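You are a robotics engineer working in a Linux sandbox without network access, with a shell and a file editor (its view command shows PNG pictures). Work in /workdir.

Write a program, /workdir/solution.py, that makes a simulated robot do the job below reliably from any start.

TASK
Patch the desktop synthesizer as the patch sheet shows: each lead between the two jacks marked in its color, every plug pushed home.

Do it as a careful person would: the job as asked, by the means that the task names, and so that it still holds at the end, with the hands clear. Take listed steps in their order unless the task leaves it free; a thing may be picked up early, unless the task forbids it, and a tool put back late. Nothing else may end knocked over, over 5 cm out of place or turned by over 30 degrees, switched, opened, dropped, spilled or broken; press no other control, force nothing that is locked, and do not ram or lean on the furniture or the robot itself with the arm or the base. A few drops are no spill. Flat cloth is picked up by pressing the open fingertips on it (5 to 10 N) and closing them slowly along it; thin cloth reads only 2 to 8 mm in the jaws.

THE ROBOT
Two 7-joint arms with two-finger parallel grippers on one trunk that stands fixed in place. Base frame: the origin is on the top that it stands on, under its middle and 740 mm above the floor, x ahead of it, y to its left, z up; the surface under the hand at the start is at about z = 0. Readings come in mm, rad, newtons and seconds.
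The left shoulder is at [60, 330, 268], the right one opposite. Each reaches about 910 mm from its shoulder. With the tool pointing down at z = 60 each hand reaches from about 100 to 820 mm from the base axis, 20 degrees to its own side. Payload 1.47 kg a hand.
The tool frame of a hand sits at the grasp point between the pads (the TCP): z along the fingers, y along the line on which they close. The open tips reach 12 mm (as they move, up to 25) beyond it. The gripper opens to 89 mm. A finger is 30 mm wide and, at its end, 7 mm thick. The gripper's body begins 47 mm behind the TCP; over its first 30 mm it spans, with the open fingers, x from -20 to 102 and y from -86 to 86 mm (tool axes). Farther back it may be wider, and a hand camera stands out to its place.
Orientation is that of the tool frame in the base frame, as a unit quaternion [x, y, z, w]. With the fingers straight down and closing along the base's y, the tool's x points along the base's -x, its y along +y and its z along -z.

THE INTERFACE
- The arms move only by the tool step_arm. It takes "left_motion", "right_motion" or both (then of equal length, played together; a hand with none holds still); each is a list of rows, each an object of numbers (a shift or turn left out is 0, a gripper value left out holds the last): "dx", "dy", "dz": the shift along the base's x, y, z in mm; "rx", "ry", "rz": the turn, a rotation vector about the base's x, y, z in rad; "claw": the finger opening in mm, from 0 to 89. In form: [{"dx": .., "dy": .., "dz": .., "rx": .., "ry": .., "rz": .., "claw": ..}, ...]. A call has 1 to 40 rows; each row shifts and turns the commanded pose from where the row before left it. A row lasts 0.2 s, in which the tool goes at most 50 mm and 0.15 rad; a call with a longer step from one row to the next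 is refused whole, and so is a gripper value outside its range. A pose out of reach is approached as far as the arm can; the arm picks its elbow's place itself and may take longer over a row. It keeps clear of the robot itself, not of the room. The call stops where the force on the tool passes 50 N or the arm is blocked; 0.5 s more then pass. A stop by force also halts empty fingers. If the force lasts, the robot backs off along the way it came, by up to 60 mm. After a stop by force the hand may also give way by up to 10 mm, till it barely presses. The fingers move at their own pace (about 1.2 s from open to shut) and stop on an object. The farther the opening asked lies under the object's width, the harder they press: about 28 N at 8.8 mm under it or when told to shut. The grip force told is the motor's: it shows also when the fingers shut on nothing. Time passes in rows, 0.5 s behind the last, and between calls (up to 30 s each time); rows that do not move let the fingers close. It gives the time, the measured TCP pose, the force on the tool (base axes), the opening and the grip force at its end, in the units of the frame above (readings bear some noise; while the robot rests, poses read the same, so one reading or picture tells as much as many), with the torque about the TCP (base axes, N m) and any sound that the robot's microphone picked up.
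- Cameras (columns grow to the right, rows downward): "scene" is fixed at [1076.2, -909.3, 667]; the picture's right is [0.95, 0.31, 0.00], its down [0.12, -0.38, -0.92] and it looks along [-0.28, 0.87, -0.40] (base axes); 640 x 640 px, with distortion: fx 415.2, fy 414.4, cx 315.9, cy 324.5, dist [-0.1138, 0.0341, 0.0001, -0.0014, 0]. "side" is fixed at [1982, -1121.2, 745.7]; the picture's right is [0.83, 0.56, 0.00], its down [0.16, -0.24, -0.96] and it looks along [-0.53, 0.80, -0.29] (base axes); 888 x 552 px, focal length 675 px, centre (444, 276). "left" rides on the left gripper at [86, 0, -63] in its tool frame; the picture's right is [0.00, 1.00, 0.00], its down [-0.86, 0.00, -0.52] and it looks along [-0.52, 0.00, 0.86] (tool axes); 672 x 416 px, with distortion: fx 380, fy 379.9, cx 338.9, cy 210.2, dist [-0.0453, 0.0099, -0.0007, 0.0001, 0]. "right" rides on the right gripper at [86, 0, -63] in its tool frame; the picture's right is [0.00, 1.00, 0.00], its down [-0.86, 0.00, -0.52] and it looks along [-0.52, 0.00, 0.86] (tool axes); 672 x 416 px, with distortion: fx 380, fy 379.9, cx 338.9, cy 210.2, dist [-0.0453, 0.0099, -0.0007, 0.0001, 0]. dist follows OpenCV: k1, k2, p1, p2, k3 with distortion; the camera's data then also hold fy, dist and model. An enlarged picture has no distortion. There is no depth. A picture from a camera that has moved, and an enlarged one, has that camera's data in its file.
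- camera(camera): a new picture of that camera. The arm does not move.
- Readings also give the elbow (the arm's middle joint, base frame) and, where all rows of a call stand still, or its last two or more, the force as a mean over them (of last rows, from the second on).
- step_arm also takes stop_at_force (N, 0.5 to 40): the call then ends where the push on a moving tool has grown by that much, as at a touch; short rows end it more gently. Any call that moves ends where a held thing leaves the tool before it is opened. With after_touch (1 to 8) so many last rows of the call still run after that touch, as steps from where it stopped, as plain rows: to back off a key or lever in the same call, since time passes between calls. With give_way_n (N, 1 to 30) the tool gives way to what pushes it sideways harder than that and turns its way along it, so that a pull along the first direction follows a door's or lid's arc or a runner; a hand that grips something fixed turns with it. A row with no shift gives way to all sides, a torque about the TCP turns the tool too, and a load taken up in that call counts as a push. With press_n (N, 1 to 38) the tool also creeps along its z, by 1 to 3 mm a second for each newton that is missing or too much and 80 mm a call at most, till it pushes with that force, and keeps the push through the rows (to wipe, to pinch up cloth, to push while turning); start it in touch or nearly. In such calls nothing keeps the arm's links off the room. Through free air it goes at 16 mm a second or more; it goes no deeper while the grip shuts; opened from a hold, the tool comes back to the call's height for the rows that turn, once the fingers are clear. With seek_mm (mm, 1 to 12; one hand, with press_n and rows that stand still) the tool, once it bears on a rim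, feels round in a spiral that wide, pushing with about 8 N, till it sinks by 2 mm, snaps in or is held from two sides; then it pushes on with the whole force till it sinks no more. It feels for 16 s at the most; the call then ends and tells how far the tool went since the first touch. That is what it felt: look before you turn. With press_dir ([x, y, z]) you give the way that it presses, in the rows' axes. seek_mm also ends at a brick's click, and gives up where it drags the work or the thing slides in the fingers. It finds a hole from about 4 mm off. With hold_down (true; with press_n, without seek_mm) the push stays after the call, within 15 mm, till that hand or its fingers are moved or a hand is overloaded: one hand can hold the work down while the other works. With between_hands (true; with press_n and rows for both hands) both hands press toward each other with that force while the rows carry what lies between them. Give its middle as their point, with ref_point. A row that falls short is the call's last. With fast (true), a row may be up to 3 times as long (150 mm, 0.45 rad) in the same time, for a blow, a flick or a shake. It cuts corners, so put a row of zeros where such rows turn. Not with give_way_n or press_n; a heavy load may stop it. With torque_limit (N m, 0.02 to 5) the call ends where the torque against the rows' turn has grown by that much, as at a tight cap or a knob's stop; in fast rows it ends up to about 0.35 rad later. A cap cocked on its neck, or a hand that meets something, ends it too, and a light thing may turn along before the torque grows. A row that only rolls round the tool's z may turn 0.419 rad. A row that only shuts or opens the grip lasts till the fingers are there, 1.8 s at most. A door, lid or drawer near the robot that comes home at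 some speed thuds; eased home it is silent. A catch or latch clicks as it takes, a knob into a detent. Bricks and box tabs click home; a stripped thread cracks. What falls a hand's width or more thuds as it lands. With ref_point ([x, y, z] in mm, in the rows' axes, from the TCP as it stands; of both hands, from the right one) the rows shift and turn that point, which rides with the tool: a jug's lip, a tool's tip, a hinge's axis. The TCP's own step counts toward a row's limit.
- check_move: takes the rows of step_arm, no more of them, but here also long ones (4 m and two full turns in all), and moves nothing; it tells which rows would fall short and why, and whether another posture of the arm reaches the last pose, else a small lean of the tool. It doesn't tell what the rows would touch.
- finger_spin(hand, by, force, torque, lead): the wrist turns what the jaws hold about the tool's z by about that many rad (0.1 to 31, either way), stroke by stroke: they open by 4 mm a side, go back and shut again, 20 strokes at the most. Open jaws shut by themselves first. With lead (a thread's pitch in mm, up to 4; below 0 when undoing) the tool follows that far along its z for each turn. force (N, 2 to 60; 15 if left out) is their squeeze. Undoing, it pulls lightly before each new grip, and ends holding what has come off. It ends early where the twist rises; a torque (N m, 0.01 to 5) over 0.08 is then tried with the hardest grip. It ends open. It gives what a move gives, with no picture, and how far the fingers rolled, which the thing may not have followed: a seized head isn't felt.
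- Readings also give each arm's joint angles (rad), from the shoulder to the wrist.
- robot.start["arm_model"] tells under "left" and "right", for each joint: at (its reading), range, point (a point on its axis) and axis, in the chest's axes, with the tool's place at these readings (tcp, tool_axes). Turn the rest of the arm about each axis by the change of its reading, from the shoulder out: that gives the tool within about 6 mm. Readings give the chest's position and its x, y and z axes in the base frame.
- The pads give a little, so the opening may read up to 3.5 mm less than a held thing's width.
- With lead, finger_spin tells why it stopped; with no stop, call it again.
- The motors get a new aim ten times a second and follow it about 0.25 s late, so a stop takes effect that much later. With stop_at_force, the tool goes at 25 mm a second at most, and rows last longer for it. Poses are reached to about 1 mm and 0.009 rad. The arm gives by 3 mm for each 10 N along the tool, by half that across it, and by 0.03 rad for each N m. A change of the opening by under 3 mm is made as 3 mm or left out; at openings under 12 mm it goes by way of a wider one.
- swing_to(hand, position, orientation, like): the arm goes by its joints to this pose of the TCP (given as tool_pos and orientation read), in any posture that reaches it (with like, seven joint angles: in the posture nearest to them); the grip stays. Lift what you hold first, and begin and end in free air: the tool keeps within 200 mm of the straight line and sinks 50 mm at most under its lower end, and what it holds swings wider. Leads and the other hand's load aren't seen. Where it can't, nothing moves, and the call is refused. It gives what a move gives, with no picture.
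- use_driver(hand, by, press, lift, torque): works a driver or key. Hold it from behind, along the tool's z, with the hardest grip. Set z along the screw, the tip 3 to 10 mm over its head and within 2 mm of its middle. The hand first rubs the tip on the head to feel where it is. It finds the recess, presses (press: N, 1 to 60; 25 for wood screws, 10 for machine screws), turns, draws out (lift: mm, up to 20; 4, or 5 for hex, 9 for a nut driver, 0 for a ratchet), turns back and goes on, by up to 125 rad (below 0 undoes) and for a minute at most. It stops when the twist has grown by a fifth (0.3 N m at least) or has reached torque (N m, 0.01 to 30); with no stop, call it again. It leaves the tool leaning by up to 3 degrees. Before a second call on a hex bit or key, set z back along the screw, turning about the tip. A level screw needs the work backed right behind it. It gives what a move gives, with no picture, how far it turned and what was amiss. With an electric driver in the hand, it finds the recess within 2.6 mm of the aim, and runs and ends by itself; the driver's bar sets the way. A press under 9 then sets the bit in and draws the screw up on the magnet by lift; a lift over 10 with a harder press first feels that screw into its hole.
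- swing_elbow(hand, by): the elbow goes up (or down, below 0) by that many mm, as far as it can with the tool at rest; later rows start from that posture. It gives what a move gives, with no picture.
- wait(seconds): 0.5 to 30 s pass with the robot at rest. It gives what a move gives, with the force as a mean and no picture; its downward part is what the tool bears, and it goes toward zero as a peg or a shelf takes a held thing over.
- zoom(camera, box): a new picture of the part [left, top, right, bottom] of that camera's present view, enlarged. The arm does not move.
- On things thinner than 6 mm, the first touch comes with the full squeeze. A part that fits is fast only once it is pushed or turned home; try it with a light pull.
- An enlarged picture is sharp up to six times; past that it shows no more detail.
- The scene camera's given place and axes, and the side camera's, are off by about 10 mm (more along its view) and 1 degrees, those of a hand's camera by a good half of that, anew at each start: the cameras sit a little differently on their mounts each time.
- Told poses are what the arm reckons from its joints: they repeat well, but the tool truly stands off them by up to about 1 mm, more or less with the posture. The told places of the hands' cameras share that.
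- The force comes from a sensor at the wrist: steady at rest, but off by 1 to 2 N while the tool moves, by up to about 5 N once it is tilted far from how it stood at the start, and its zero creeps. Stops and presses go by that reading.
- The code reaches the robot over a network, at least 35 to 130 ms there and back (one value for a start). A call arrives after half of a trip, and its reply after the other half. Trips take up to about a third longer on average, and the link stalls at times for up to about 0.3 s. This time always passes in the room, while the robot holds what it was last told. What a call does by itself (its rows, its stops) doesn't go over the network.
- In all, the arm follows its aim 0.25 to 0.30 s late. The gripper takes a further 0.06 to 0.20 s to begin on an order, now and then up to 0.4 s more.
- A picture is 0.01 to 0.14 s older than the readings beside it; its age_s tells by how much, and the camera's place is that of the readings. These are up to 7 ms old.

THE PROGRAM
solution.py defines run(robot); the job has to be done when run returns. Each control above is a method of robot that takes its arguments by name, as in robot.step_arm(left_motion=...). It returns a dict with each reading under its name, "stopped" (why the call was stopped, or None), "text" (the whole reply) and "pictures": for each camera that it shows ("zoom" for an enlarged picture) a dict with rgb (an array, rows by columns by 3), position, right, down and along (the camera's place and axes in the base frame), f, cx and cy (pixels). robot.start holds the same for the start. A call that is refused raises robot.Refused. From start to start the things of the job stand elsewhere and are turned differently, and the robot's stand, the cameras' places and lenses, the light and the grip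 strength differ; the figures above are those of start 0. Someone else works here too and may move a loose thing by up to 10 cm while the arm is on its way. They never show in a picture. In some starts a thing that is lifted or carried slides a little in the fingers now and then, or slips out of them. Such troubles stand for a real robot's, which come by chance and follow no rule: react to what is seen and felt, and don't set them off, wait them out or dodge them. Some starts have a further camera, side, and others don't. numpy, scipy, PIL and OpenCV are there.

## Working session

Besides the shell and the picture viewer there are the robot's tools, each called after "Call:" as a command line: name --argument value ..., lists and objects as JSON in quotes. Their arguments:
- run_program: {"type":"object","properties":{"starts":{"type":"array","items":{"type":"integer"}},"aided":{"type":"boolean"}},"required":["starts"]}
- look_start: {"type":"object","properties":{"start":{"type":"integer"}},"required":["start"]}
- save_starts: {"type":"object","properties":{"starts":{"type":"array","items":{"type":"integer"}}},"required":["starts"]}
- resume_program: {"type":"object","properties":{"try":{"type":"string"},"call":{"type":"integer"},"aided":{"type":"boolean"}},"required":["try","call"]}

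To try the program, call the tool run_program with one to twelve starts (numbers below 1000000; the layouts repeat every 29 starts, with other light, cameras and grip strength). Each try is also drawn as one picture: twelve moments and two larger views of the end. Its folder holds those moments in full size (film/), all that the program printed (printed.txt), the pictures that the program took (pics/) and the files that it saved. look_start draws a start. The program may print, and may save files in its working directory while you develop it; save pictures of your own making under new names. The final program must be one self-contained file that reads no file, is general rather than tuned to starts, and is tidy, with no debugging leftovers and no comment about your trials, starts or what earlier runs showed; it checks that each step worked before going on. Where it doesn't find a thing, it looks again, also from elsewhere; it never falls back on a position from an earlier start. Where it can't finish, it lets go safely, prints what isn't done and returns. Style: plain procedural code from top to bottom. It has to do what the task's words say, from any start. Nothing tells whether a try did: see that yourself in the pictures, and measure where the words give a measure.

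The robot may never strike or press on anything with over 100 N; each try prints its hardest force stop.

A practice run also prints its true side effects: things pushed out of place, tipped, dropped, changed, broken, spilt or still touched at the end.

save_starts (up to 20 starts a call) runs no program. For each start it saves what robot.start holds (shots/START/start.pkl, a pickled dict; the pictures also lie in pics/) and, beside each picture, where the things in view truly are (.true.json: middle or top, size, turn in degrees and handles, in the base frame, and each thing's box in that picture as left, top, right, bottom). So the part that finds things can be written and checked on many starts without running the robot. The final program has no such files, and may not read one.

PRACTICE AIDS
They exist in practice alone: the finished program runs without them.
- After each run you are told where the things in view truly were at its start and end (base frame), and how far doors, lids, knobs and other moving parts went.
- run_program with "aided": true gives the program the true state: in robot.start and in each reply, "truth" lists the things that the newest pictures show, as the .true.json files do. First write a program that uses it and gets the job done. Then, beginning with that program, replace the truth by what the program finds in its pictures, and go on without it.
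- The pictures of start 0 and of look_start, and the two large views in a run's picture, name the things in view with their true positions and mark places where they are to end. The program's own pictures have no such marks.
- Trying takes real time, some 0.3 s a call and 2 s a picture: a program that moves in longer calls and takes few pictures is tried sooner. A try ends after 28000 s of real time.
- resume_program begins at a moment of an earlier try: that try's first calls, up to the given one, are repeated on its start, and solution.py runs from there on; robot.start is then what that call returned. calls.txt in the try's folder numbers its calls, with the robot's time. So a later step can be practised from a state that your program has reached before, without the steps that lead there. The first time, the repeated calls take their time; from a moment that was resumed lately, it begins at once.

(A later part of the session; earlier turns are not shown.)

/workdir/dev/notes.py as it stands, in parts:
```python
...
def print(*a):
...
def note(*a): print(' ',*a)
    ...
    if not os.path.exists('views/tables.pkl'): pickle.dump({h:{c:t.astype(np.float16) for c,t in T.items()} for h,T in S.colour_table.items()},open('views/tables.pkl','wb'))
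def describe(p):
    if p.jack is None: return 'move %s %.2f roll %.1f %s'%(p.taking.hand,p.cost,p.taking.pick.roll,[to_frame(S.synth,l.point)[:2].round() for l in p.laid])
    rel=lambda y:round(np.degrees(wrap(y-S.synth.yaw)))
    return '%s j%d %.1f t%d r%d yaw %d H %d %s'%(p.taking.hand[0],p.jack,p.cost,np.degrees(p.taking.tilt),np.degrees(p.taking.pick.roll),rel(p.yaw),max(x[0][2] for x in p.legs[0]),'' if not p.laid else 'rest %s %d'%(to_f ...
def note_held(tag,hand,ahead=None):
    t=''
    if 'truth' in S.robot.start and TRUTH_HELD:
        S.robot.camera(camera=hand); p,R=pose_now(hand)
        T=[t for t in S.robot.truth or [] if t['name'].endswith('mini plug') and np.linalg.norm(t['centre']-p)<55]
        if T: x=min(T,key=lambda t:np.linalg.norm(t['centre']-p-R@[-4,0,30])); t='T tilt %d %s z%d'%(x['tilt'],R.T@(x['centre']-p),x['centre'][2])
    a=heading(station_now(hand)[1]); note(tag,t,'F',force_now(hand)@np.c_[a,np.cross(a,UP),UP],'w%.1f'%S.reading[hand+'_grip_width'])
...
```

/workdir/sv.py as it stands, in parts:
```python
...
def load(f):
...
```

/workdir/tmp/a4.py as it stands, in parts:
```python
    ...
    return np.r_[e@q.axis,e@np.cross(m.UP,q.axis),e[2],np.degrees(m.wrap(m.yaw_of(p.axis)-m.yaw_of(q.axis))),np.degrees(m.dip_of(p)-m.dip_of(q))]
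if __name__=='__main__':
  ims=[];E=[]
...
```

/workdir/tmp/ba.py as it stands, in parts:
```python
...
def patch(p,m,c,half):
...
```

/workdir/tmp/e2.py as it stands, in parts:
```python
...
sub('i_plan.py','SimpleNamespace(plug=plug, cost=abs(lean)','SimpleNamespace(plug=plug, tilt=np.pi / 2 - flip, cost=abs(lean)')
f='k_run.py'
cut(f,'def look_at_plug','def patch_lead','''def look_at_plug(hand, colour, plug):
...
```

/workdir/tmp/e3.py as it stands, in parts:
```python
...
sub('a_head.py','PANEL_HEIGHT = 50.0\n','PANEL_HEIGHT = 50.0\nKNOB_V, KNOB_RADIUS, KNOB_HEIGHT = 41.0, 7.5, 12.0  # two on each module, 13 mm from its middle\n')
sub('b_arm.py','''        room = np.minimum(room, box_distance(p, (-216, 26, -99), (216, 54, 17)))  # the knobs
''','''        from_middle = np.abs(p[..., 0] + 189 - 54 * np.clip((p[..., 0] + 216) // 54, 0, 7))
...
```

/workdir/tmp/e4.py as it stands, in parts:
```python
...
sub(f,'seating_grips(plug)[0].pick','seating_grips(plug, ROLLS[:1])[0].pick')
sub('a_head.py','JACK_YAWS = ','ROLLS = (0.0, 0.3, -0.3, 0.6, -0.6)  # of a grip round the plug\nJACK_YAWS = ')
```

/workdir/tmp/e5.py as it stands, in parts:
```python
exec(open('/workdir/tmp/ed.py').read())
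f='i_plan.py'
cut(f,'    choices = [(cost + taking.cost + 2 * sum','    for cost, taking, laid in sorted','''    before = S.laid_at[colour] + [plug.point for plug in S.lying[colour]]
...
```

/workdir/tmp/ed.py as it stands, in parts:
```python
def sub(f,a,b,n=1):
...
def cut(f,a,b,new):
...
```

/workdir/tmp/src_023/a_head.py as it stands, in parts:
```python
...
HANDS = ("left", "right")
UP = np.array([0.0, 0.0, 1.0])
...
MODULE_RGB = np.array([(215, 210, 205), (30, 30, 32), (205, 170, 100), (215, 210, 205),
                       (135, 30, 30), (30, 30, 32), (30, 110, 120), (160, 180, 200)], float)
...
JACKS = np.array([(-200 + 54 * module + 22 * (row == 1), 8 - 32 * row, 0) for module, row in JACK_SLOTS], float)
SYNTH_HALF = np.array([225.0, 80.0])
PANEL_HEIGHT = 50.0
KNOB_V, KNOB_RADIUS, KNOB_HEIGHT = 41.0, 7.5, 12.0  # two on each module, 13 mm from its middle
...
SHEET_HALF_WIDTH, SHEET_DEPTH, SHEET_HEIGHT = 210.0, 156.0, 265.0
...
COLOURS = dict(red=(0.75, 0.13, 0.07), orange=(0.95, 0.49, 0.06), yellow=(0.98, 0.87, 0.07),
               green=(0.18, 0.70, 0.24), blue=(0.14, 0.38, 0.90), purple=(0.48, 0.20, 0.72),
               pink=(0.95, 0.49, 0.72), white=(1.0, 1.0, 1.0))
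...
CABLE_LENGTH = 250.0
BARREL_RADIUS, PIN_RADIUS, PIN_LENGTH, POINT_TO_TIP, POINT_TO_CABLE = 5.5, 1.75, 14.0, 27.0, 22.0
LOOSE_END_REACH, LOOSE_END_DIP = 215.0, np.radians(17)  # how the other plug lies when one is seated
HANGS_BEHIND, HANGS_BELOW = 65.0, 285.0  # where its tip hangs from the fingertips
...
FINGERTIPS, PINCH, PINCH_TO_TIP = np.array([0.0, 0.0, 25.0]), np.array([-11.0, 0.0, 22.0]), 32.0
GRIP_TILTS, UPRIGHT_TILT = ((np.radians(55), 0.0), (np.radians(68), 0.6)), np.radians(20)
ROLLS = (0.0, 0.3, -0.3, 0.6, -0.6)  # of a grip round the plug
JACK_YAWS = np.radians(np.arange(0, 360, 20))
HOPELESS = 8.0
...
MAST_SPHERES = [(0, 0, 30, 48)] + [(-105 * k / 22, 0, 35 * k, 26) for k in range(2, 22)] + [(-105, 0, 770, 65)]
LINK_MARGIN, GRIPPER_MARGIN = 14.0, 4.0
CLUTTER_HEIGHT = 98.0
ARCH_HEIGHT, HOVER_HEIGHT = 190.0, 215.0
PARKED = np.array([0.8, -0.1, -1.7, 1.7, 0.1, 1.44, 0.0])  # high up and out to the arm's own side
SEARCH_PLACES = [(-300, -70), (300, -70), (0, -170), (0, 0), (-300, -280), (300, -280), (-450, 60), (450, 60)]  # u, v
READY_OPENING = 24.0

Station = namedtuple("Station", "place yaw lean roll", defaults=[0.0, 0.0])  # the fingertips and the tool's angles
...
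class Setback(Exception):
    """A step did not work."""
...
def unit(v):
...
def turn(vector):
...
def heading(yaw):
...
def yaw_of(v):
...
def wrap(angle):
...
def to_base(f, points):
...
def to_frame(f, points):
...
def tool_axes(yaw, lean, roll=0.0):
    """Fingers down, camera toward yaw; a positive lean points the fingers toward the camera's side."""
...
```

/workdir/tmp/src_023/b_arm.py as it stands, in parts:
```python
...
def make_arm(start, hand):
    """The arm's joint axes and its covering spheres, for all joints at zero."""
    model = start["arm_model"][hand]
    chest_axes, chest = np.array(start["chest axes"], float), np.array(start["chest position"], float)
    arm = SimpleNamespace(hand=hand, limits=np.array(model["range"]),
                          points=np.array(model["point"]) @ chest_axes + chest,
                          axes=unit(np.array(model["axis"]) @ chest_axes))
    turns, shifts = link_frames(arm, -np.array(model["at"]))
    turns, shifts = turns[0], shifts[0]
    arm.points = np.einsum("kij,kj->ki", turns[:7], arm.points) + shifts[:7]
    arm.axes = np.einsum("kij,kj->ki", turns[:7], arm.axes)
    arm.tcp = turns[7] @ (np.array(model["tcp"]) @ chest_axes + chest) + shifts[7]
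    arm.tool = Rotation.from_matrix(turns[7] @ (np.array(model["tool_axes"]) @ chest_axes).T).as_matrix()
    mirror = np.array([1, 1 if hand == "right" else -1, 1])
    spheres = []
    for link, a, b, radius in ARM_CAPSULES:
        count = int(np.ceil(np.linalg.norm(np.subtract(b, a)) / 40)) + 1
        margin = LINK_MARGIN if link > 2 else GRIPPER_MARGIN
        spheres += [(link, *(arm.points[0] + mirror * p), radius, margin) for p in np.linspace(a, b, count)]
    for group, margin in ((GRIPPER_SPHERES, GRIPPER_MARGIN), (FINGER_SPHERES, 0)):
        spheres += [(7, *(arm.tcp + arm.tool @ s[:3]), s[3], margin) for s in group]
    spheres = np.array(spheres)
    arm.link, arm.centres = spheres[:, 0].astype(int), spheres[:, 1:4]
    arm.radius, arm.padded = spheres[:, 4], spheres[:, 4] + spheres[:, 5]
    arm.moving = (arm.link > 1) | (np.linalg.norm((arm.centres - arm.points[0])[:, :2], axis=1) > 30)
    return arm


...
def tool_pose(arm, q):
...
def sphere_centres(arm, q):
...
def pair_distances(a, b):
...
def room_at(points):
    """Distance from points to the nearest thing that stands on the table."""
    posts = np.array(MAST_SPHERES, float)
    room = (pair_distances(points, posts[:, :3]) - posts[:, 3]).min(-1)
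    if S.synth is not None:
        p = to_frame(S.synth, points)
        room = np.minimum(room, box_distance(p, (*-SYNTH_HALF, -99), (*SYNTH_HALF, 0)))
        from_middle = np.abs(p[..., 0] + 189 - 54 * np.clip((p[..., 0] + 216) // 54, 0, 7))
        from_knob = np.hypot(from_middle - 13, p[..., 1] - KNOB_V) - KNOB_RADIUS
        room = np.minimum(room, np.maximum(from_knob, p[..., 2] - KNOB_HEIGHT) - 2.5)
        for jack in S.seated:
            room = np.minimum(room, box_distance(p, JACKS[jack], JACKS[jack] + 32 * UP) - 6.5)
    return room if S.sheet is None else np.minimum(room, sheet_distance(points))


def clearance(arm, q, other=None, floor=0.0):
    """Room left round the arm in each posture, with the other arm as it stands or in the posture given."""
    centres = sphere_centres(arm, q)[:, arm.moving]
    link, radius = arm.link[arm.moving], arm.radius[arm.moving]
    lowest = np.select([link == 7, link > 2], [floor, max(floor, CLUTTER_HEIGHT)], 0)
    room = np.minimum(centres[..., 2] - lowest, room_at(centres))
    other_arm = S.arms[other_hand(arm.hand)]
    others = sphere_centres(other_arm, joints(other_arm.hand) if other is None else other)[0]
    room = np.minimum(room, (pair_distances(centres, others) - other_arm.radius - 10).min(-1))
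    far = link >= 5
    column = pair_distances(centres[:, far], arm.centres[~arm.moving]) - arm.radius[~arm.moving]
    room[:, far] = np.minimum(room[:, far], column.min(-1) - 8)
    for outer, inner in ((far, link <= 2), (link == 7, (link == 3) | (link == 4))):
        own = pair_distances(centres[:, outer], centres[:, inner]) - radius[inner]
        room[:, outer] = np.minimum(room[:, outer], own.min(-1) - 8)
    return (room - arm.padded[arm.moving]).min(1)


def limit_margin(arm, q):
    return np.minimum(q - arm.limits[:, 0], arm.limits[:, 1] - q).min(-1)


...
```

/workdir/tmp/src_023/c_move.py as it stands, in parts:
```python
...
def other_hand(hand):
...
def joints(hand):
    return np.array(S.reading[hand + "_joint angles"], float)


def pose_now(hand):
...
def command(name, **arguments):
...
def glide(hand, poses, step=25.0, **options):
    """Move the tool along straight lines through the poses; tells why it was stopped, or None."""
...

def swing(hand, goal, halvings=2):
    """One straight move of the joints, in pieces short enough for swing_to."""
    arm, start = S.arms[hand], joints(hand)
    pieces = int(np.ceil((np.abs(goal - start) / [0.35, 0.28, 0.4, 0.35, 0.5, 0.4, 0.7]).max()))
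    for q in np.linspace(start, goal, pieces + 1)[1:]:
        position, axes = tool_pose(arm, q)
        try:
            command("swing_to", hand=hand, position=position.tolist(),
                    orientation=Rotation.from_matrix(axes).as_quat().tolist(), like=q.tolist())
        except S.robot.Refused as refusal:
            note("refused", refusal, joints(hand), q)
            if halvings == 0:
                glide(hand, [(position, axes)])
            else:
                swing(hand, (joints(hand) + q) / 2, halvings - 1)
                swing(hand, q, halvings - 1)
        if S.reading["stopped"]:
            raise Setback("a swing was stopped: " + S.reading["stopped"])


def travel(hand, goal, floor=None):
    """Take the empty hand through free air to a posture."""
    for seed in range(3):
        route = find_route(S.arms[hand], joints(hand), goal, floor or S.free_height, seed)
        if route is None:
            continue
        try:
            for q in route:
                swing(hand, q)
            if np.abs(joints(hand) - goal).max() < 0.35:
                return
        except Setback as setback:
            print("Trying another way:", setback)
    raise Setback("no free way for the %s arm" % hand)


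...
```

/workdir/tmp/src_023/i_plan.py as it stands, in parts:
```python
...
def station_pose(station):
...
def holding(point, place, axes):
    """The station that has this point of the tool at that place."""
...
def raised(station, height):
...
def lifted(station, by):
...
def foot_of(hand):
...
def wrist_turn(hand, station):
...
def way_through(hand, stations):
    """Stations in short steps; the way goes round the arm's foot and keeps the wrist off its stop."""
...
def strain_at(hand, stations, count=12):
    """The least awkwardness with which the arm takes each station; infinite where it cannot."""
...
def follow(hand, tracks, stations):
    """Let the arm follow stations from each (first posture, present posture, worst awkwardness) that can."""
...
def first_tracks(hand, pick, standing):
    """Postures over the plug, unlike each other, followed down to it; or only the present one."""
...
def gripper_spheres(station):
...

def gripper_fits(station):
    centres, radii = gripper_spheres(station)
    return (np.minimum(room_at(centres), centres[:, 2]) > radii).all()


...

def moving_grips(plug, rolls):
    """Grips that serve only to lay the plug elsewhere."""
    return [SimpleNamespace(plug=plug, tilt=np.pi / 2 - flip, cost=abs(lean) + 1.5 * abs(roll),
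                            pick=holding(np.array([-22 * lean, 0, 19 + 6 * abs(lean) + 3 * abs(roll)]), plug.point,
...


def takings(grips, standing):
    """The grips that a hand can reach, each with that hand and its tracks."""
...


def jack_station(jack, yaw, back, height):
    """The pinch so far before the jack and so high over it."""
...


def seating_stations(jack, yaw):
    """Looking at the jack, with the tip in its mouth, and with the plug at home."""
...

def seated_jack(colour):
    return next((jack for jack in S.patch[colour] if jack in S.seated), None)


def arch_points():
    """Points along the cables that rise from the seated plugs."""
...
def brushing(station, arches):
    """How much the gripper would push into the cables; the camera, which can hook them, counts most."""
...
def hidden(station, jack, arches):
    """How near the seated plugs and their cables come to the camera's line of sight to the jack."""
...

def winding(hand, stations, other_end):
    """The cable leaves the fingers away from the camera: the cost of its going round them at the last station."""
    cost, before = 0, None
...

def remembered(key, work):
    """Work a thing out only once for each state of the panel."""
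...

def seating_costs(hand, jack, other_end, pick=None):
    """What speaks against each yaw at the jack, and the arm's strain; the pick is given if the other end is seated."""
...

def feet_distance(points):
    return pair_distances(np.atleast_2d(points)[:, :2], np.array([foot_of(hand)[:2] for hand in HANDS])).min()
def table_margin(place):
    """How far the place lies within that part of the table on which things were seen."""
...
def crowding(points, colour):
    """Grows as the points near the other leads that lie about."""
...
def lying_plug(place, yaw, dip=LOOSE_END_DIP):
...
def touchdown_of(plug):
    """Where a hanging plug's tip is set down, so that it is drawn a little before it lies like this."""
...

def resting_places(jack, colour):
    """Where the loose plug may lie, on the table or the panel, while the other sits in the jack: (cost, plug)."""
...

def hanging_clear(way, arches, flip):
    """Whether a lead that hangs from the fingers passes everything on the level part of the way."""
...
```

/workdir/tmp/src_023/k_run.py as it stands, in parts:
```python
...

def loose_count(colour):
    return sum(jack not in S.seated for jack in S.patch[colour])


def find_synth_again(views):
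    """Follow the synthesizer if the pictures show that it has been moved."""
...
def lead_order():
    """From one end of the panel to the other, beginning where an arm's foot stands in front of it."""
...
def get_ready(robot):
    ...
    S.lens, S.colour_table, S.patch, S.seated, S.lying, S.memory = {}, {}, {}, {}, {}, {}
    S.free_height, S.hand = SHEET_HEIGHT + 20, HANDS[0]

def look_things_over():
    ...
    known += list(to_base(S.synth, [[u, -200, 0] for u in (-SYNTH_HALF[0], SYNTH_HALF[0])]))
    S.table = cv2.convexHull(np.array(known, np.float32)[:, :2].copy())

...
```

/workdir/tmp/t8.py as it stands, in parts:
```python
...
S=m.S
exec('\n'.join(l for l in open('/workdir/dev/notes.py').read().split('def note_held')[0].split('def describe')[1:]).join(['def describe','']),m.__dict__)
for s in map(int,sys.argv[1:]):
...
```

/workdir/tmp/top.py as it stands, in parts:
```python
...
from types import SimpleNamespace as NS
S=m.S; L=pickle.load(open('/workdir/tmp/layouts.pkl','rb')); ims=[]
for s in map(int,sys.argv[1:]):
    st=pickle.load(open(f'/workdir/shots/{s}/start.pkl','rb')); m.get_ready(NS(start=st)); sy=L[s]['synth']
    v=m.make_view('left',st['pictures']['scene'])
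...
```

View /workdir/tmp/m.png

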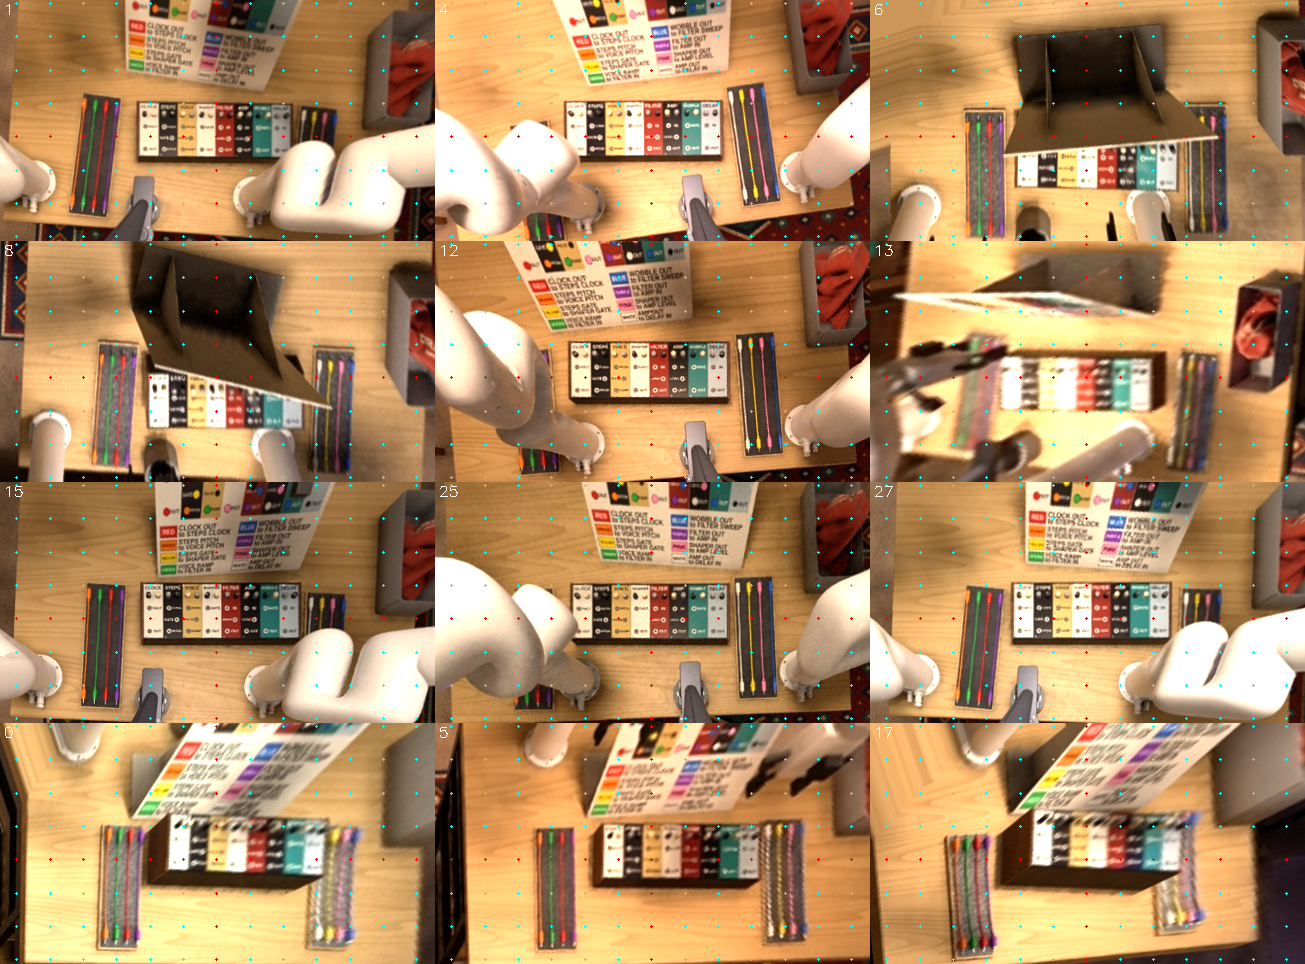

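```bash
cd /workdir && cat tmp/ed.py && cat > tmp/e6.py <<'E'
exec(open('/workdir/tmp/ed.py').read())
# margins to the robot itself
sub('a_head.py',"LINK_MARGIN, GRIPPER_MARGIN = 14.0, 4.0\n","LINK_MARGIN, GRIPPER_MARGIN = 14.0, 4.0\nSELF_MARGIN, FINGER_SWEEP = 27.0, 20.0  # the robot keeps this far from itself, as if its fingers were wide open\n")
sub('a_head.py',"READY_OPENING = 24.0","READY_OPENING, RELEASE_OPENING = 24.0, 18.0")
sub('b_arm.py',"spheres += [(link, *(arm.points[0] + mirror * p), radius, margin) for p in np.linspace(a, b, count)]",
 "spheres += [(link, *(arm.points[0] + mirror * p), radius, margin, 0) for p in np.linspace(a, b, count)]")
sub('b_arm.py',"s[3], margin) for s in group]","s[3], margin, FINGER_SWEEP * (s[1] != 0)) for s in group]")
sub('b_arm.py',"    arm.radius, arm.padded = spheres[:, 4], spheres[:, 4] + spheres[:, 5]\n",
"    arm.radius = spheres[:, 4]\n    arm.padded, arm.shy = arm.radius + spheres[:, 5], arm.radius + spheres[:, 6] + SELF_MARGIN\n")
sub('b_arm.py',"p[..., 2] - KNOB_HEIGHT) - 2.5)","p[..., 2] - KNOB_HEIGHT) - 1)")
cut('b_arm.py',"    room = np.minimum(centres[..., 2] - lowest, room_at(centres))","def limit_margin",'''    room = np.minimum(centres[..., 2] - lowest, room_at(centres)) - arm.padded[arm.moving]
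    other_arm = S.arms[other_hand(arm.hand)]
    others = sphere_centres(other_arm, joints(other_arm.hand) if other is None else other)[0]
    apart = (pair_distances(centres, others) - other_arm.radius - 6).min(-1)
    far = link >= 5
    column = pair_distances(centres[:, far], arm.centres[~arm.moving]) - arm.radius[~arm.moving]
    apart[:, far] = np.minimum(apart[:, far], column.min(-1))
    for outer, inner in ((far, link <= 2), (link == 7, (link == 3) | (link == 4))):
        own = pair_distances(centres[:, outer], centres[:, inner]) - radius[inner]
        apart[:, outer] = np.minimum(apart[:, outer], own.min(-1))
    return np.minimum(room, apart - arm.shy[arm.moving]).min(1)


''')
# swing: no endless retries
cut('c_move.py',"def swing(hand","def travel(hand",'''def swing(hand, goal):
    """One straight move of the joints, in pieces short enough for swing_to."""
    arm, start = S.arms[hand], joints(hand)
    pieces = int(np.ceil((np.abs(goal - start) / [0.35, 0.28, 0.4, 0.35, 0.5, 0.4, 0.7]).max()))
    for q in np.linspace(start, goal, pieces + 1)[1:]:
        if not (swing_piece(hand, q) or swing_piece(hand, (joints(hand) + q) / 2) and swing_piece(hand, q)):
            pose = tool_pose(arm, q)
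            if glide(hand, [pose]) or np.linalg.norm(pose_now(hand)[0] - pose[0]) > 20:
                raise Setback("the arm does not go that way")


def swing_piece(hand, q):
    """Tells whether the robot agreed to go to the posture."""
    position, axes = tool_pose(S.arms[hand], q)
    try:
        command("swing_to", hand=hand, position=position.tolist(),
                orientation=Rotation.from_matrix(axes).as_quat().tolist(), like=q.tolist())
    except S.robot.Refused:
        note("refused", (10 * joints(hand)).round(), (10 * q).round())
        return False
    if S.reading["stopped"]:
        raise Setback("a swing was stopped: " + S.reading["stopped"])
    return True


''')
# planning
cut('i_plan.py',"def gripper_fits","def moving_grips",'''def gripper_fits(station, floor=0.0):
    centres, radii = gripper_spheres(station)
    return (np.minimum(room_at(centres), centres[:, 2] - floor) > radii).all()


def dip_of(plug):
    return np.arcsin(-plug.axis[2])


def seating_grips(plug, rolls):
    """The pads take only a short piece of the barrel, with their rear corner, so that it can turn."""
    place, dip = plug.point - (PINCH_TO_TIP - POINT_TO_TIP) * plug.axis, dip_of(plug)
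    leans = {max(-0.1, np.pi / 2 - tilt - dip): cost for tilt, cost in GRIP_TILTS[::-1]}
    grips = [SimpleNamespace(plug=plug, tilt=np.pi / 2 - dip - lean, cost=cost + 1.5 * abs(roll),
                             pick=holding(PINCH, place, turn(roll * plug.axis) @ tool_axes(yaw_of(plug.axis), lean)))
             for lean, cost in leans.items() if lean < 0.75 for roll in rolls]
    floor = plug.point[2] - BARREL_RADIUS - 15 * np.sin(max(dip, 0))
    return [grip for grip in grips if gripper_fits(grip.pick, floor - 0.5)]


''')
cut('i_plan.py',"def takings","def jack_station",'''def mishaps(hand, station):
    """The cost of trying again, there, what has gone wrong before."""
    return sum(1.5 * (np.linalg.norm(old.place - station.place) / 30 + np.abs(wrap(old.yaw - station.yaw)) / 0.6
                      + (abs(old.lean - station.lean) + abs(old.roll - station.roll)) / 0.2 < 1)
               for failed, old in S.mishaps if failed == hand)


def takings(grips, standing):
    """The grips that a hand can reach, each with that hand and its tracks."""
    found = [SimpleNamespace(plug=grip.plug, tilt=grip.tilt, pick=grip.pick, cost=grip.cost + mishaps(hand, grip.pick),
                             hand=hand, tracks=first_tracks(hand, grip.pick, standing))
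             for hand in ([standing] if standing else HANDS) for grip in grips]
    return [taking for taking in found if len(taking.tracks[0])]


''')
cut('i_plan.py',"def winding","def remembered",'''def hand_yaw(hand, station):
    """The station's yaw, counted on through the turn of the wrist."""
    return yaw_of(station.place - foot_of(hand)) + wrist_turn(hand, station)


def windings(hand, pick, last, anchor):
    """The cable leaves the fingers away from the camera: how far it has to go round them to its seated end,
    after the straight way and after the way round the other side of that end."""
    before, after = yaw_of(anchor - pick.place), yaw_of(anchor - last.place)
    sweep = wrap(after - before)
    angle = wrap(pick.yaw + np.pi - before) + hand_yaw(hand, last) - hand_yaw(hand, pick) - sweep
    return np.abs(angle), np.abs(angle + 2 * np.pi * np.sign(sweep)) + 0.5


def cable_cost(hand, pick, last, other_end, hanging):
    """A far plug that is not seated comes to lie as planned only if that is about behind the hand."""
    if hanging:
        angle = wrap(last.yaw + np.pi - yaw_of(other_end - last.place))
        return np.interp(np.abs(angle), (0, 0.7, 1.25, 1.9, np.pi), (0, 0.1, 1, 5, 9))
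    return (np.interp(np.minimum(*windings(hand, pick, last, other_end)), (0, 1.9, 2.6, 3.3, 6.5), (0, 0.25, 1, 3.5, 7))
            + 0.1 * np.abs(hand_yaw(hand, last) - hand_yaw(hand, pick)))


''')
cut('i_plan.py',"def seating_costs","def feet_distance",'''def jack_costs(hand, jack):
    """For each yaw at the jack: what the other cables have against it, and the arm's strain."""
    def work():
        stations, arches = [seating_stations(jack, yaw) for yaw in S.synth.yaw + JACK_YAWS], arch_points()
        cost = [brushing(home, arches) + hidden(first, jack, arches) if abs(wrist_turn(hand, home)) < 3.05 else np.inf
                for first, _, home in stations]
        strain = strain_at(hand, [station for three in stations for station in three[1:]])
        return np.array(cost), strain.reshape(-1, 2).max(1)

    return remembered((hand, "jack", jack), work)


def seating_costs(colour, hand, pick):
    """For each jack and each lie of the far plug: (jack, far plug, cost of each yaw till the lead is patched, strain)."""
    anchor = seated_jack(colour)
    for jack in set(S.patch[colour]) - {anchor}:
        last = Station(to_base(S.synth, JACKS[jack]), S.synth.yaw + JACK_YAWS)
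        cost, strain = jack_costs(hand, jack)
        ends = loose_ends(colour, jack) if anchor is None else [(0, lying_plug(to_base(S.synth, JACKS[anchor]), 0))]
        for further, far in ends if strain.min() < np.inf else []:
            cable = cable_cost(hand, pick, last, far.point, anchor is None)
            yield jack, far, cost + further + cable + mishaps(hand, last), strain


''')
cut('i_plan.py',"def resting_places","def hanging_clear",'''def table_cost(plug):
    """What speaks against the plug's lying there on the table."""
    both = np.array([plug.point, touchdown_of(plug)])
    room, margin = room_at(both).min(), table_margin(both[1])
    if room < 35 or margin < 0 or feet_distance(both) < 105:
        return np.inf
    return max(0, 35 - margin) / 30 + max(0, 65 - room) / 30


def panel_cost(plug, colour):
    """And on the panel, where it is hard to see on a module of its own colour."""
    u = to_frame(S.synth, plug.point)[0]
    shades = MODULE_RGB[np.clip((u + [196, 216, 236]) // 54, 0, 7).astype(int)]
    alike = np.mean(unit(shades) @ unit(np.array(COLOURS[colour])) > 0.97)
    return 0.8 + 0.8 * alike + 2 * (colour == "white") if abs(u) < 175 else np.inf


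def resting_places(jack, colour):
    """Where the loose plug may lie, on the table or the panel, while the other sits in the jack: (cost, plug)."""
    hole, arches, places = to_base(S.synth, JACKS[jack]), arch_points(), []
    others = arches[np.linalg.norm((arches - hole)[:, :2], axis=1) > 5, :2]
    spots = [JACKS[jack] + LOOSE_END_REACH * heading(angle) for angle in np.radians(np.arange(0, 360, 10))]
    spots = [spot - PANEL_HEIGHT * UP for spot in spots if spot[1] < SYNTH_HALF[1]]
    spots += [np.array([JACKS[jack, 0] + way * LOOSE_END_REACH, -30, 0]) for way in (-1, 1)]
    for spot in spots:
        place = to_base(S.synth, spot + 9 * UP)
        plug = lying_plug(place, yaw_of(place - hole))
        cost = panel_cost(plug, colour) if spot[2] == 0 else table_cost(plug)
        gaps = pair_distances(np.linspace(hole, place, 8)[2:, :2], others).min(1, initial=999)
        if cost < np.inf and gaps[-1] > 70:
            places.append((cost + crowding(place, colour) + max(0, 35 - gaps.min()) / 20, plug))
    return places


def scattered_cost(colour, plug):
    """About what it would cost to go on from the plug, however it comes to lie round about there."""
    yaw, costs = yaw_of(plug.axis), []
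    for shift, twist in (((0, 0), 0), ((5, 20), 0.3), ((-15, -20), -0.3)):
        grips = seating_grips(lying_plug(plug.point + turn(UP * yaw)[:, :2] @ shift, yaw + twist, dip_of(plug)), ROLLS[:3])
        hopes = [grip.cost + (cost + np.maximum(strain, later)).min() for hand in (HANDS if grips else [])
                 for grip, strain in zip(grips, strain_at(hand, [grip.pick for grip in grips], 8)) if strain < np.inf
                 for _, _, cost, later in seating_costs(colour, hand, grip.pick)]
        costs.append(min(hopes + [HOPELESS * loose_count(colour)]))
    return np.mean(costs)


def loose_ends(colour, jack):
    """How the far plug could lie while the other sits in the jack: (cost till it is seated too, plug)."""
    def work():
        places, ends = resting_places(jack, colour), []
        seated, S.seated = S.seated, {**S.seated, jack: colour}
        for cost, plug in places:
            rough = scattered_cost(colour, plug)
            plan = best_seating(colour, [plug], None, 30) if rough < HOPELESS else None
            ends.append((cost + (rough + (plan.cost if plan else 1.5 * HOPELESS)) / 2, plug))
        S.seated = seated
        return ends

    return remembered(("ends", jack), work)


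def carry_height(first, last, arches):
    near = pair_distances(arches[:, :2], np.linspace(first, last, 12)[:, :2]).min(1) < 35
    return np.clip(arches[near, 2].max(initial=0) + 35, 135, 225)


def tethered_leg(hand, pick, last, anchor, arches):
    """From the pick to the last station, over the cables between, on that side of the seated end that winds least."""
    height, detour = carry_height(pick.place, last.place, arches), []
    if np.argmin(windings(hand, pick, last, anchor)):
        first, sweep = yaw_of(pick.place - anchor), wrap(yaw_of(last.place - anchor) - yaw_of(pick.place - anchor))
        for share in (1 / 3, 2 / 3):
            place = anchor + 55 * heading(first + share * (sweep - 2 * np.pi * np.sign(sweep)))
            yaw = (1 - share) * hand_yaw(hand, pick) + share * hand_yaw(hand, last)
            detour.append(raised(Station(place, yaw), max(height, 175)))
    return [pick, lifted(pick, 30), raised(pick, max(height, pick.place[2] + 55)), *detour,
            raised(Station(last.place, last.yaw), height), last]


def hanging_legs(pick, last, touchdown, arches, hanging_height):
    """From the pick to over the far plug's place, and from there, laying the lead down, to the last station."""
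    first = touchdown + HANGS_BEHIND * heading(last.yaw)
    height, level = carry_height(first, first + 0.75 * (last.place - first), arches), first[2] + HANGS_BELOW
    over = raised(Station(first, last.yaw), level + 30)
    drawn = raised(Station(first + 0.35 * (last.place - first), last.yaw), max(level - 35, height))
    return [[pick, lifted(pick, 30), raised(Station(pick.place - 60 * heading(pick.yaw), pick.yaw), hanging_height),
             raised(over, max(hanging_height, level + 30)), over],
            [over, raised(over, level), drawn, raised(Station(last.place, last.yaw), height), last]]


''')
i=open('/workdir/src/i_plan.py').read(); i=i[:i.index("def hanging_clear")]
i+='''def hanging_clear(way, arches):
    """Whether a lead that hangs from the fingers passes everything on the level part of the way."""
    top = max(s.place[2] for s in way)
    points = np.array([s.place - HANGS_BEHIND * heading(s.yaw) - UP * drop for s in way if s.place[2] > top - 1
                       for drop in (60, 130, 200, 255)])
    return min(room_at(points).min() - 25, feet_distance(points) - 90, pair_distances(points, arches).min() - 45) > 0


def seating_legs(taking, last, far, hanging, arches):
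    """The legs of the way to the jack; a hanging lead is carried at the least height at which it passes everything."""
    if not hanging:
        return [way_through(taking.hand, tethered_leg(taking.hand, taking.pick, last, far.point, arches))]
    for height in (345, 400, 470):
        legs = [way_through(taking.hand, leg) for leg in hanging_legs(taking.pick, last, touchdown_of(far), arches, height)]
        if hanging_clear(legs[0], arches):
            return legs
    return None


def tried_out(taking, legs, after, cost, **more):
    """The plan, if the arm can follow its legs and the stations after them; or None."""
    first, _, worst = follow(taking.hand, taking.tracks, sum(legs, []) + way_through(taking.hand, after))
    if len(first) == 0:
        return None
    return SimpleNamespace(taking=taking, legs=legs, cost=cost + worst.min(), posture=first[worst.argmin()], **more)


def cheapest(*plans):
    return min(filter(None, plans), key=lambda plan: plan.cost, default=None)


def seating_choices(colour, options):
    """Every way to seat a plug, as (hoped cost, cost without strain, taking, jack, the far plug, yaw)."""
    choices = []
    for taking in options:
        switch = 0.3 * (np.abs(joints(other_hand(taking.hand)) - PARKED).max() > 0.35)
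        for jack, far, cost, strain in seating_costs(colour, taking.hand, taking.pick):
            cost = cost + switch + taking.cost
            hope = cost + np.maximum(strain, taking.tracks[2].min())
            choices += [(hope[k], cost[k], taking, jack, far, S.synth.yaw + JACK_YAWS[k]) for k in np.flatnonzero(hope < np.inf)]
    return sorted(choices, key=lambda choice: choice[0])


def plan_seating(colour, options, patience):
    """The best plan found to seat a plug after one of these takings, or None."""
    arches, hanging, best, tried = arch_points(), seated_jack(colour) is None, None, []
    for hope, cost, taking, jack, far, yaw in seating_choices(colour, options):
        if len(tried) > patience or best and (hope > best.cost - 0.1 or len(tried) > 40):
            break
        if tried.count((id(taking), jack, yaw)) < 3:
            tried.append((id(taking), jack, yaw))
            seating = seating_stations(jack, yaw)
            legs = seating_legs(taking, seating[0], far, hanging, arches)
            best = cheapest(best, legs and tried_out(taking, legs, seating + [raised(seating[-1], HOVER_HEIGHT)], cost,
                                                     jack=jack, yaw=yaw, laid=[far] * hanging))
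    return best


def best_seating(colour, plugs, standing, patience):
    """Rolled grips are tried only where the straight ones give no easy plan."""
    best = None
    for rolls in (ROLLS[:1], ROLLS[1:3], ROLLS[3:]):
        if best is None or best.cost > 1.5 + 4 * abs(rolls[0]):
            grips = [grip for plug in plugs for grip in seating_grips(plug, rolls)]
            best = cheapest(best, plan_seating(colour, takings(grips, standing), patience))
    return best


def laying_places(colour, held):
    """Where to lay the held plug for a better pick: (cost till the lead is patched, plug).  A free lead trails after it."""
    if seated_jack(colour) is not None:
        return loose_ends(colour, seated_jack(colour))
    length, places = CABLE_LENGTH + 2 * POINT_TO_CABLE, []
    others = [plug.point for plug in S.lying[colour] if np.linalg.norm(plug.point - held.point) > 100]
    far = np.r_[(others + [held.point - length * heading(yaw_of(held.axis))])[0][:2], 10]
    for angle in np.radians(np.arange(-180, 180, 10)):
        for drawn in (0, 60, 120):
            yaw = yaw_of(held.point - far) + angle
            plug = lying_plug(far + (length + drawn) * heading(yaw), yaw, 0)
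            line = np.linspace(far, plug.point, 12)[2:]
            if room_at(line).min() > 5:
                places.append((table_cost(plug) + 0.3 * crowding(line, colour) + abs(angle), plug))
    return [(cost + scattered_cost(colour, plug), plug)
            for cost, plug in sorted(places, key=lambda place: place[0])[:15] if cost < np.inf]


def plan_laying(colour, options):
    """The best plan found to lay a plug down, after one of these takings, where it can be picked up well; or None."""
    best, before = None, S.laid_at[colour] + [plug.point for plug in S.lying[colour]]
    choices = [(cost + taking.cost + 2 * sum(np.linalg.norm(laid.point - old) < 45 for old in before), taking, laid)
               for held in {id(taking.plug): taking.plug for taking in options}.values()
               for cost, laid in laying_places(colour, held) for taking in options if taking.plug is held]
    for cost, taking, laid in sorted(choices, key=lambda choice: choice[0] + choice[1].tracks[2].min())[:200]:
        if best and cost + taking.tracks[2].min() > best.cost - 0.1:
            break
        old, new = (tool_axes(yaw_of(plug.axis), -dip_of(plug)) for plug in (taking.plug, laid))
        position, axes = station_pose(taking.pick)
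        down = holding((taking.plug.point - position) @ axes, laid.point + 7 * UP, new @ old.T @ axes)
        height, after = max(taking.pick.place[2], down.place[2]) + 70, [lifted(down, 25), down, raised(down, HOVER_HEIGHT)]
        if gripper_fits(down):
            leg = way_through(taking.hand, [taking.pick, raised(taking.pick, height), raised(down, height), after[0]])
            best = cheapest(best, tried_out(taking, [leg], after, cost, jack=None, laid=[laid]))
    return best


def choose_plan(colour, plugs, standing=None):
    """Seat a plug if that is easy enough, else lay it down better; the more often it was moved, the less picky."""
    seating = best_seating(colour, plugs, standing, 250)
    if seating and seating.cost < 6 + 2 * len(S.laid_at[colour]):
        return seating
    for rolls in (ROLLS[:1], ROLLS[1:]):
        laying = plan_laying(colour, takings([g for plug in plugs for g in moving_grips(plug, rolls)], standing))
        if laying:
            return laying if seating is None or laying.cost < seating.cost - 1 else seating
    return seating
'''
open('/workdir/src/i_plan.py','w').write(i)
sub('i_plan.py',"def seated_jack(colour):",'''def loose_count(colour):
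    return sum(jack not in S.seated for jack in S.patch[colour])


def seated_jack(colour):''')
sub('k_run.py','''def loose_count(colour):
    return sum(jack not in S.seated for jack in S.patch[colour])


''','')
sub('k_run.py',"    S.free_height, S.hand = SHEET_HEIGHT + 20, HANDS[0]","    S.free_height, S.hand, S.mishaps = SHEET_HEIGHT + 20, HANDS[0], []")
sub('k_run.py',"    S.table = cv2","    known += list(to_base(S.sheet, [[u, SHEET_DEPTH, 0] for u in (-SHEET_HALF_WIDTH, SHEET_HALF_WIDTH)]))\n    known += list(to_base(S.synth, [[u, 220, 0] for u in (-360, 360)]))\n    S.table = cv2")
E
python3 tmp/e6.py && sed -i '/SHEET_DEPTH, 0\] for u in/d' src/k_run.py && cat > tmp/t9.py <<'E'
import sys,os; sys.path.insert(0,'/workdir')
import pickle,time,glob,numpy as np,cv2,json
import solution as m
from types import SimpleNamespace as NS
np.set_printoptions(precision=1,suppress=True,linewidth=170)
S=m.S
exec('\n'.join(l for l in open('/workdir/dev/notes.py').read().split('def note_held')[0].split('def describe')[1:]).join(['def describe','']),m.__dict__)
L=pickle.load(open('/workdir/tmp/layouts.pkl','rb'))
def setup(s):
    d=L[s]
    m.get_ready(NS(start=pickle.load(open(f'/workdir/shots/{s}/start.pkl','rb'))))
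    S.synth,S.sheet,S.patch=d['synth'],d['sheet'],d['patch']; S.free_height=190; S.lying=d['lying']
    for c,p in S.lying.items():
        if len(p)==1: p.append(NS(point=p[0].point-294*p[0].axis,axis=-p[0].axis))
    def lane(c,a,b,w):
        A,B=S.lying[a],S.lying[b]
        S.lying[c]=[NS(point=p.point+w*(min(B,key=lambda o:np.linalg.norm(o.point-p.point)).point-p.point),axis=p.axis) for p in A]
    lane('pink','yellow','blue',.5); lane('white','yellow','blue',-.5); lane('purple','red','green',-1)
    pts=[p.point[:2] for P in S.lying.values() for p in P]+[m.foot_of(h)[:2] for h in m.HANDS]
    pts+=list(m.to_base(S.synth,[[u,v,0] for u,v in((-225,-200),(225,-200),(-360,220),(360,220))])[:,:2]); S.table=cv2.convexHull(np.array(pts,np.float32))
    S.laid_at={c:[] for c in S.patch}
    S.reading=dict(S.reading)
    for h in m.HANDS: S.reading[h+'_joint angles']=m.PARKED
def play(N=8):
    for c in m.lead_order()[:N]:
        for k in range(4):
            if not m.loose_count(c): break
            t=time.time(); p=m.choose_plan(c,S.lying[c])
            print(c[:3] if k==0 else '|',p and m.describe(p).replace('array','').replace('  ',' '),'%.0fs'%(time.time()-t),end='\n' if p is None or k==3 or p.jack is not None and m.loose_count(c)==1 else ' ')
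            if p is None: break
            S.reading[p.taking.hand+'_joint angles']=p.posture; S.reading[m.other_hand(p.taking.hand)+'_joint angles']=m.PARKED
            if p.jack is None: S.lying[c]=p.laid; S.laid_at[c].append(p.laid[0].point); continue
            S.seated[p.jack]=c
            S.lying[c]=p.laid
        for j in S.patch[c]: S.seated[j]=c
        S.lying[c]=[]
if __name__=='__main__':
  for s in map(int,sys.argv[1:]):
    setup(s); print('start',s,'feet',np.array([m.to_frame(S.synth,m.foot_of(h)) for h in m.HANDS])[:,:2].ravel().round())
    play(int(os.environ.get('N',8)))
E
./b.sh dev/truth.py; export OMP_NUM_THREADS=1 OPENBLAS_NUM_THREADS=1; (python3 tmp/t9.py 1 > tmp/o1.txt 2>&1 &  python3 tmp/t9.py 4 > tmp/o2.txt 2>&1; wait); cat tmp/o1.txt tmp/o2.txt
```

```text
def sub(f,a,b,n=1):
    s=open('/workdir/src/'+f).read(); assert a in s,(f,a); open('/workdir/src/'+f,'w').write(s.replace(a,b,n))
def cut(f,a,b,new):
    s=open('/workdir/src/'+f).read(); i=s.index(a); j=s.index(b,i) if b else len(s); open('/workdir/src/'+f,'w').write(s[:i]+new+s[j:])
start 1 feet [-531. -140.  128. -184.]
whi move right 7.15 roll 0.0 [([283., 123.])] 6s | move right 7.71 roll 0.0 [([-158., -129.])] 2s | move left 9.13 roll 0.0 [([-217., -123.])] 1s | move left 6.07 roll 0.0 [([-337., -112.])] 3s
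blu r j11 13.1 t55 r0 yaw 60 H 345 rest [-148 -132 -41] -150 6s | move left 12.61 roll 0.0 [([-100., -189.])] 1s | move left 11.53 roll 0.0 [([-148., -132.])] 1s | move left 14.61 roll 0.0 [([-100., -189.])] 1s
pur r j13 6.1 t55 r0 yaw 160 H 345 rest [282 45 -41] 10 8s | r j12 1.9 t55 r0 yaw -180 H 224  0s
pin move right 4.66 roll 0.0 [([347., 117.])] 6s | move right 4.79 roll 0.0 [([296., 117.])] 1s | move right 5.11 roll 0.0 [([291., 177.])] 1s | move right 4.89 roll 0.0 [([342., 176.])] 1s
gre r j7 3.7 t55 r0 yaw 60 H 345 rest [-294 -130 -41] -160 5s | r j10 2.1 t68 r0 yaw 160 H 225  0s
yel move right 4.95 roll 0.0 [([315., 120.])] 6s | r j3 6.6 t55 r0 yaw -80 H 470 rest [-326  50 -41] 160 1s | l j8 1.6 t55 r0 yaw 20 H 217  0s
ora r j5 3.9 t55 r0 yaw 20 H 345 rest [-257 -130 -41] -140 7s | r j4 1.0 t55 r0 yaw -140 H 172  0s
red r j2 2.0 t55 r0 yaw 20 H 345 rest [-311 -130 -41] -140 10s | r j1 0.5 t55 r0 yaw -140 H 135  0s
start 4 feet [-192. -204.  462. -116.]
red move left 4.42 roll 0.0 [([-348., 126.])] 12s | move left 3.98 roll 0.0 [([-297., 129.])] 3s | l j2 9.5 t68 r0 yaw 160 H 345 rest [ 19 -130 -41] -40 1s | move right 8.93 roll 0.0 [([ 69., -30.])] 10s
ora move left 6.54 roll 0.0 [([-340., 121.])] 19s | l j4 6.7 t55 r0 yaw 40 H 345 rest [-332  51 -41] 150 0s | l j5 1.7 t55 r0 yaw 20 H 222  0s
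yel l j3 4.4 t55 r0 yaw 80 H 345 rest [ 14 -189 -41] -50 7s | r j8 0.7 t55 r0 yaw -60 H 135  0s
gre move left 4.98 roll 0.0 [([-308., 126.])] 8s | l j7 5.7 t68 r0 yaw 0 H 345 rest [-278  52 -41] 150 0s | r j10 1.2 t55 r0 yaw 20 H 224  0s
pin l j14 2.9 t55 r0 yaw 40 H 345 rest [ -46 -189 -41] -130 6s | l j9 2.4 t55 r-16 yaw -40 H 217  0s
pur move left 5.65 roll 0.0 [([-316., 131.])] 7s | l j13 6.5 t55 r0 yaw -120 H 470 rest [282 45 -41] 10 1s | l j12 1.2 t55 r0 yaw -40 H 215  0s
blu l j17 3.9 t68 r0 yaw 40 H 345 rest [ -41 -194 -41] -140 7s | l j11 2.9 t55 r-16 yaw -80 H 225  1s
whi l j18 3.3 t68 r0 yaw 20 H 345 rest [ 40 -157 -41] -130 6s | l j15 1.2 t55 r0 yaw -80 H 225  0s
```

```bash
cd /workdir && cat > tmp/d1.py <<'E'
exec(open('/workdir/tmp/t9.py').read().split("if __name__")[0])
for s in map(int,sys.argv[1:]):
    setup(s); print('start',s,'yaw 0..340 /20')
    for j in sorted(sum(map(list,S.patch.values()),[])):
        row=''
        for h in m.HANDS:
            c,st=m.jack_costs(h,j); row+=h[0]+' '+''.join('.' if x==np.inf else str(min(9,int(x*4))) for x in st+np.where(c<np.inf,0,c))+'  '
        print('j%-2d'%j,str(m.JACKS[j,:2].astype(int)).ljust(12),row)
    for c in S.patch:
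        print(c[:3],[(m.to_frame(S.synth,p.point)[:2].round().astype(int).tolist(),[(t.hand[0],round(np.degrees(t.tilt)),round(t.tracks[2].min(),1)) for t in m.takings(m.seating_grips(p,[0]),None)]) for p in S.lying[c]])
E
python3 tmp/d1.py 1 4 | sed 's/np.float64//g' | tr -d "'"
```

```text
start 1 yaw 0..340 /20
j1  [-200  -56]  l 000001234664321000  r 64210000000001234.  
j2  [-146    8]  l 00......35.4310000  r 43......00011234.7  
j3  [-124  -24]  l 0000000135.4200000  r .432110000112346.7  
j4  [-146  -56]  l 000000024353210000  r .432110000012345..  
j5  [-92   8]    l 00......13.3100000  r .4......0112345...  
j7  [-92 -56]    l 000000013463100000  r ..432211112234...7  
j8  [-38   8]    l 11......12.2000001  r .4......12234...7.  
j9  [-38 -56]    l 11000000133100....  r ...543323334......  
j10 [16  8]      l 11......12.1000.11  r .6......3345......  
j11 [ 38 -24]    l 2211110012110.....  r ...4433344........  
j12 [ 16 -56]    l .111100013210.....  r ....544444........  
j13 [70  8]      l ........12110....2  r ........34........  
j14 [ 92 -24]    l ...21111121.......  r ...544445.........  
j15 [ 70 -56]    l ...1111013........  r .....555..........  
j17 [124 -56]    l ..................  r ..................  
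j18 [178   8]    l ........133.......  r 64......5.........  
red [([-352, -208], []), ([-317, 83], [(l, 68, (1.3)), (r, 68, (0.2)), (r, 55, (0.3))])]
yel [([280, -233], []), ([309, 60], [(r, 68, (1.8))])]
ora [([-416, -201], []), ([-381, 92], [(r, 68, (0.3)), (r, 55, (0.3))])]
gre [([-384, -204], []), ([-349, 87], [(l, 68, (1.6)), (r, 68, (0.2)), (r, 55, (0.3))])]
pin [([312, -236], []), ([341, 57], [(r, 68, (1.7))])]
blu [([344, -239], [(r, 68, (1.9)), (r, 55, (1.6))]), ([373, 54], [(r, 68, (1.8)), (r, 55, (1.4))])]
pur [([-321, -212], [(l, 55, (1.2)), (r, 68, (0.1)), (r, 55, (0.2))]), ([-285, 79], [(l, 68, (1.4)), (l, 55, (1.3)), (r, 68, (0.2)), (r, 55, (0.2))])]
whi [([248, -229], []), ([277, 63], [])]
start 4 yaw 0..340 /20
j1  [-200  -56]  l ...5445...........  r .11112............  
j2  [-146    8]  l 43......4........5  r 21........22..1011  
j3  [-124  -24]  l 44333346..........  r 31001112222....011  
j4  [-146  -56]  l ..4444............  r 310111122........1  
j5  [-92   8]    l 32......4.......54  r 21......1111100012  
j7  [-92 -56]    l 4433445...........  r 3100011111.....011  
j8  [-38   8]    l 21......4..7...432  r 21......1110000013  
j9  [-38 -56]    l 3222334.........43  r 41000000111...0012  
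j10 [16  8]      l 10......35.6.54321  r 42......000000013.  
j11 [ 38 -24]    l 100011234....54321  r 331000000000000246  
j12 [ 16 -56]    l 21112234..7...4332  r 531000000000000035  
j13 [70  8]      l 00......246.442110  r 53......000000124.  
j14 [ 92 -24]    l 000000123476432100  r 442100000000001246  
j15 [ 70 -56]    l 000011234.7.543211  r 542000000000000235  
j17 [124 -56]    l 000000123675331100  r 753210000000012346  
j18 [178   8]    l 00......2435320000  r .4......000122355.  
red [([-291, -284], []), ([-332, 7], [])]
yel [([323, -177], []), ([284, 114], [(l, 68, (0.3)), (l, 55, (0.3)), (r, 68, (1.6))])]
ora [([-355, -292], []), ([-395, -1], [(l, 68, (1.9))])]
gre [([-323, -288], []), ([-363, 3], [])]
pin [([355, -173], []), ([315, 118], [(l, 68, (0.3)), (l, 55, (0.4))])]
blu [([387, -169], []), ([347, 123], [(l, 68, (0.4))])]
pur [([-259, -279], []), ([-300, 12], [])]
whi [([291, -181], []), ([252, 110], [(l, 68, (0.2)), (r, 68, (1.3))])]
```

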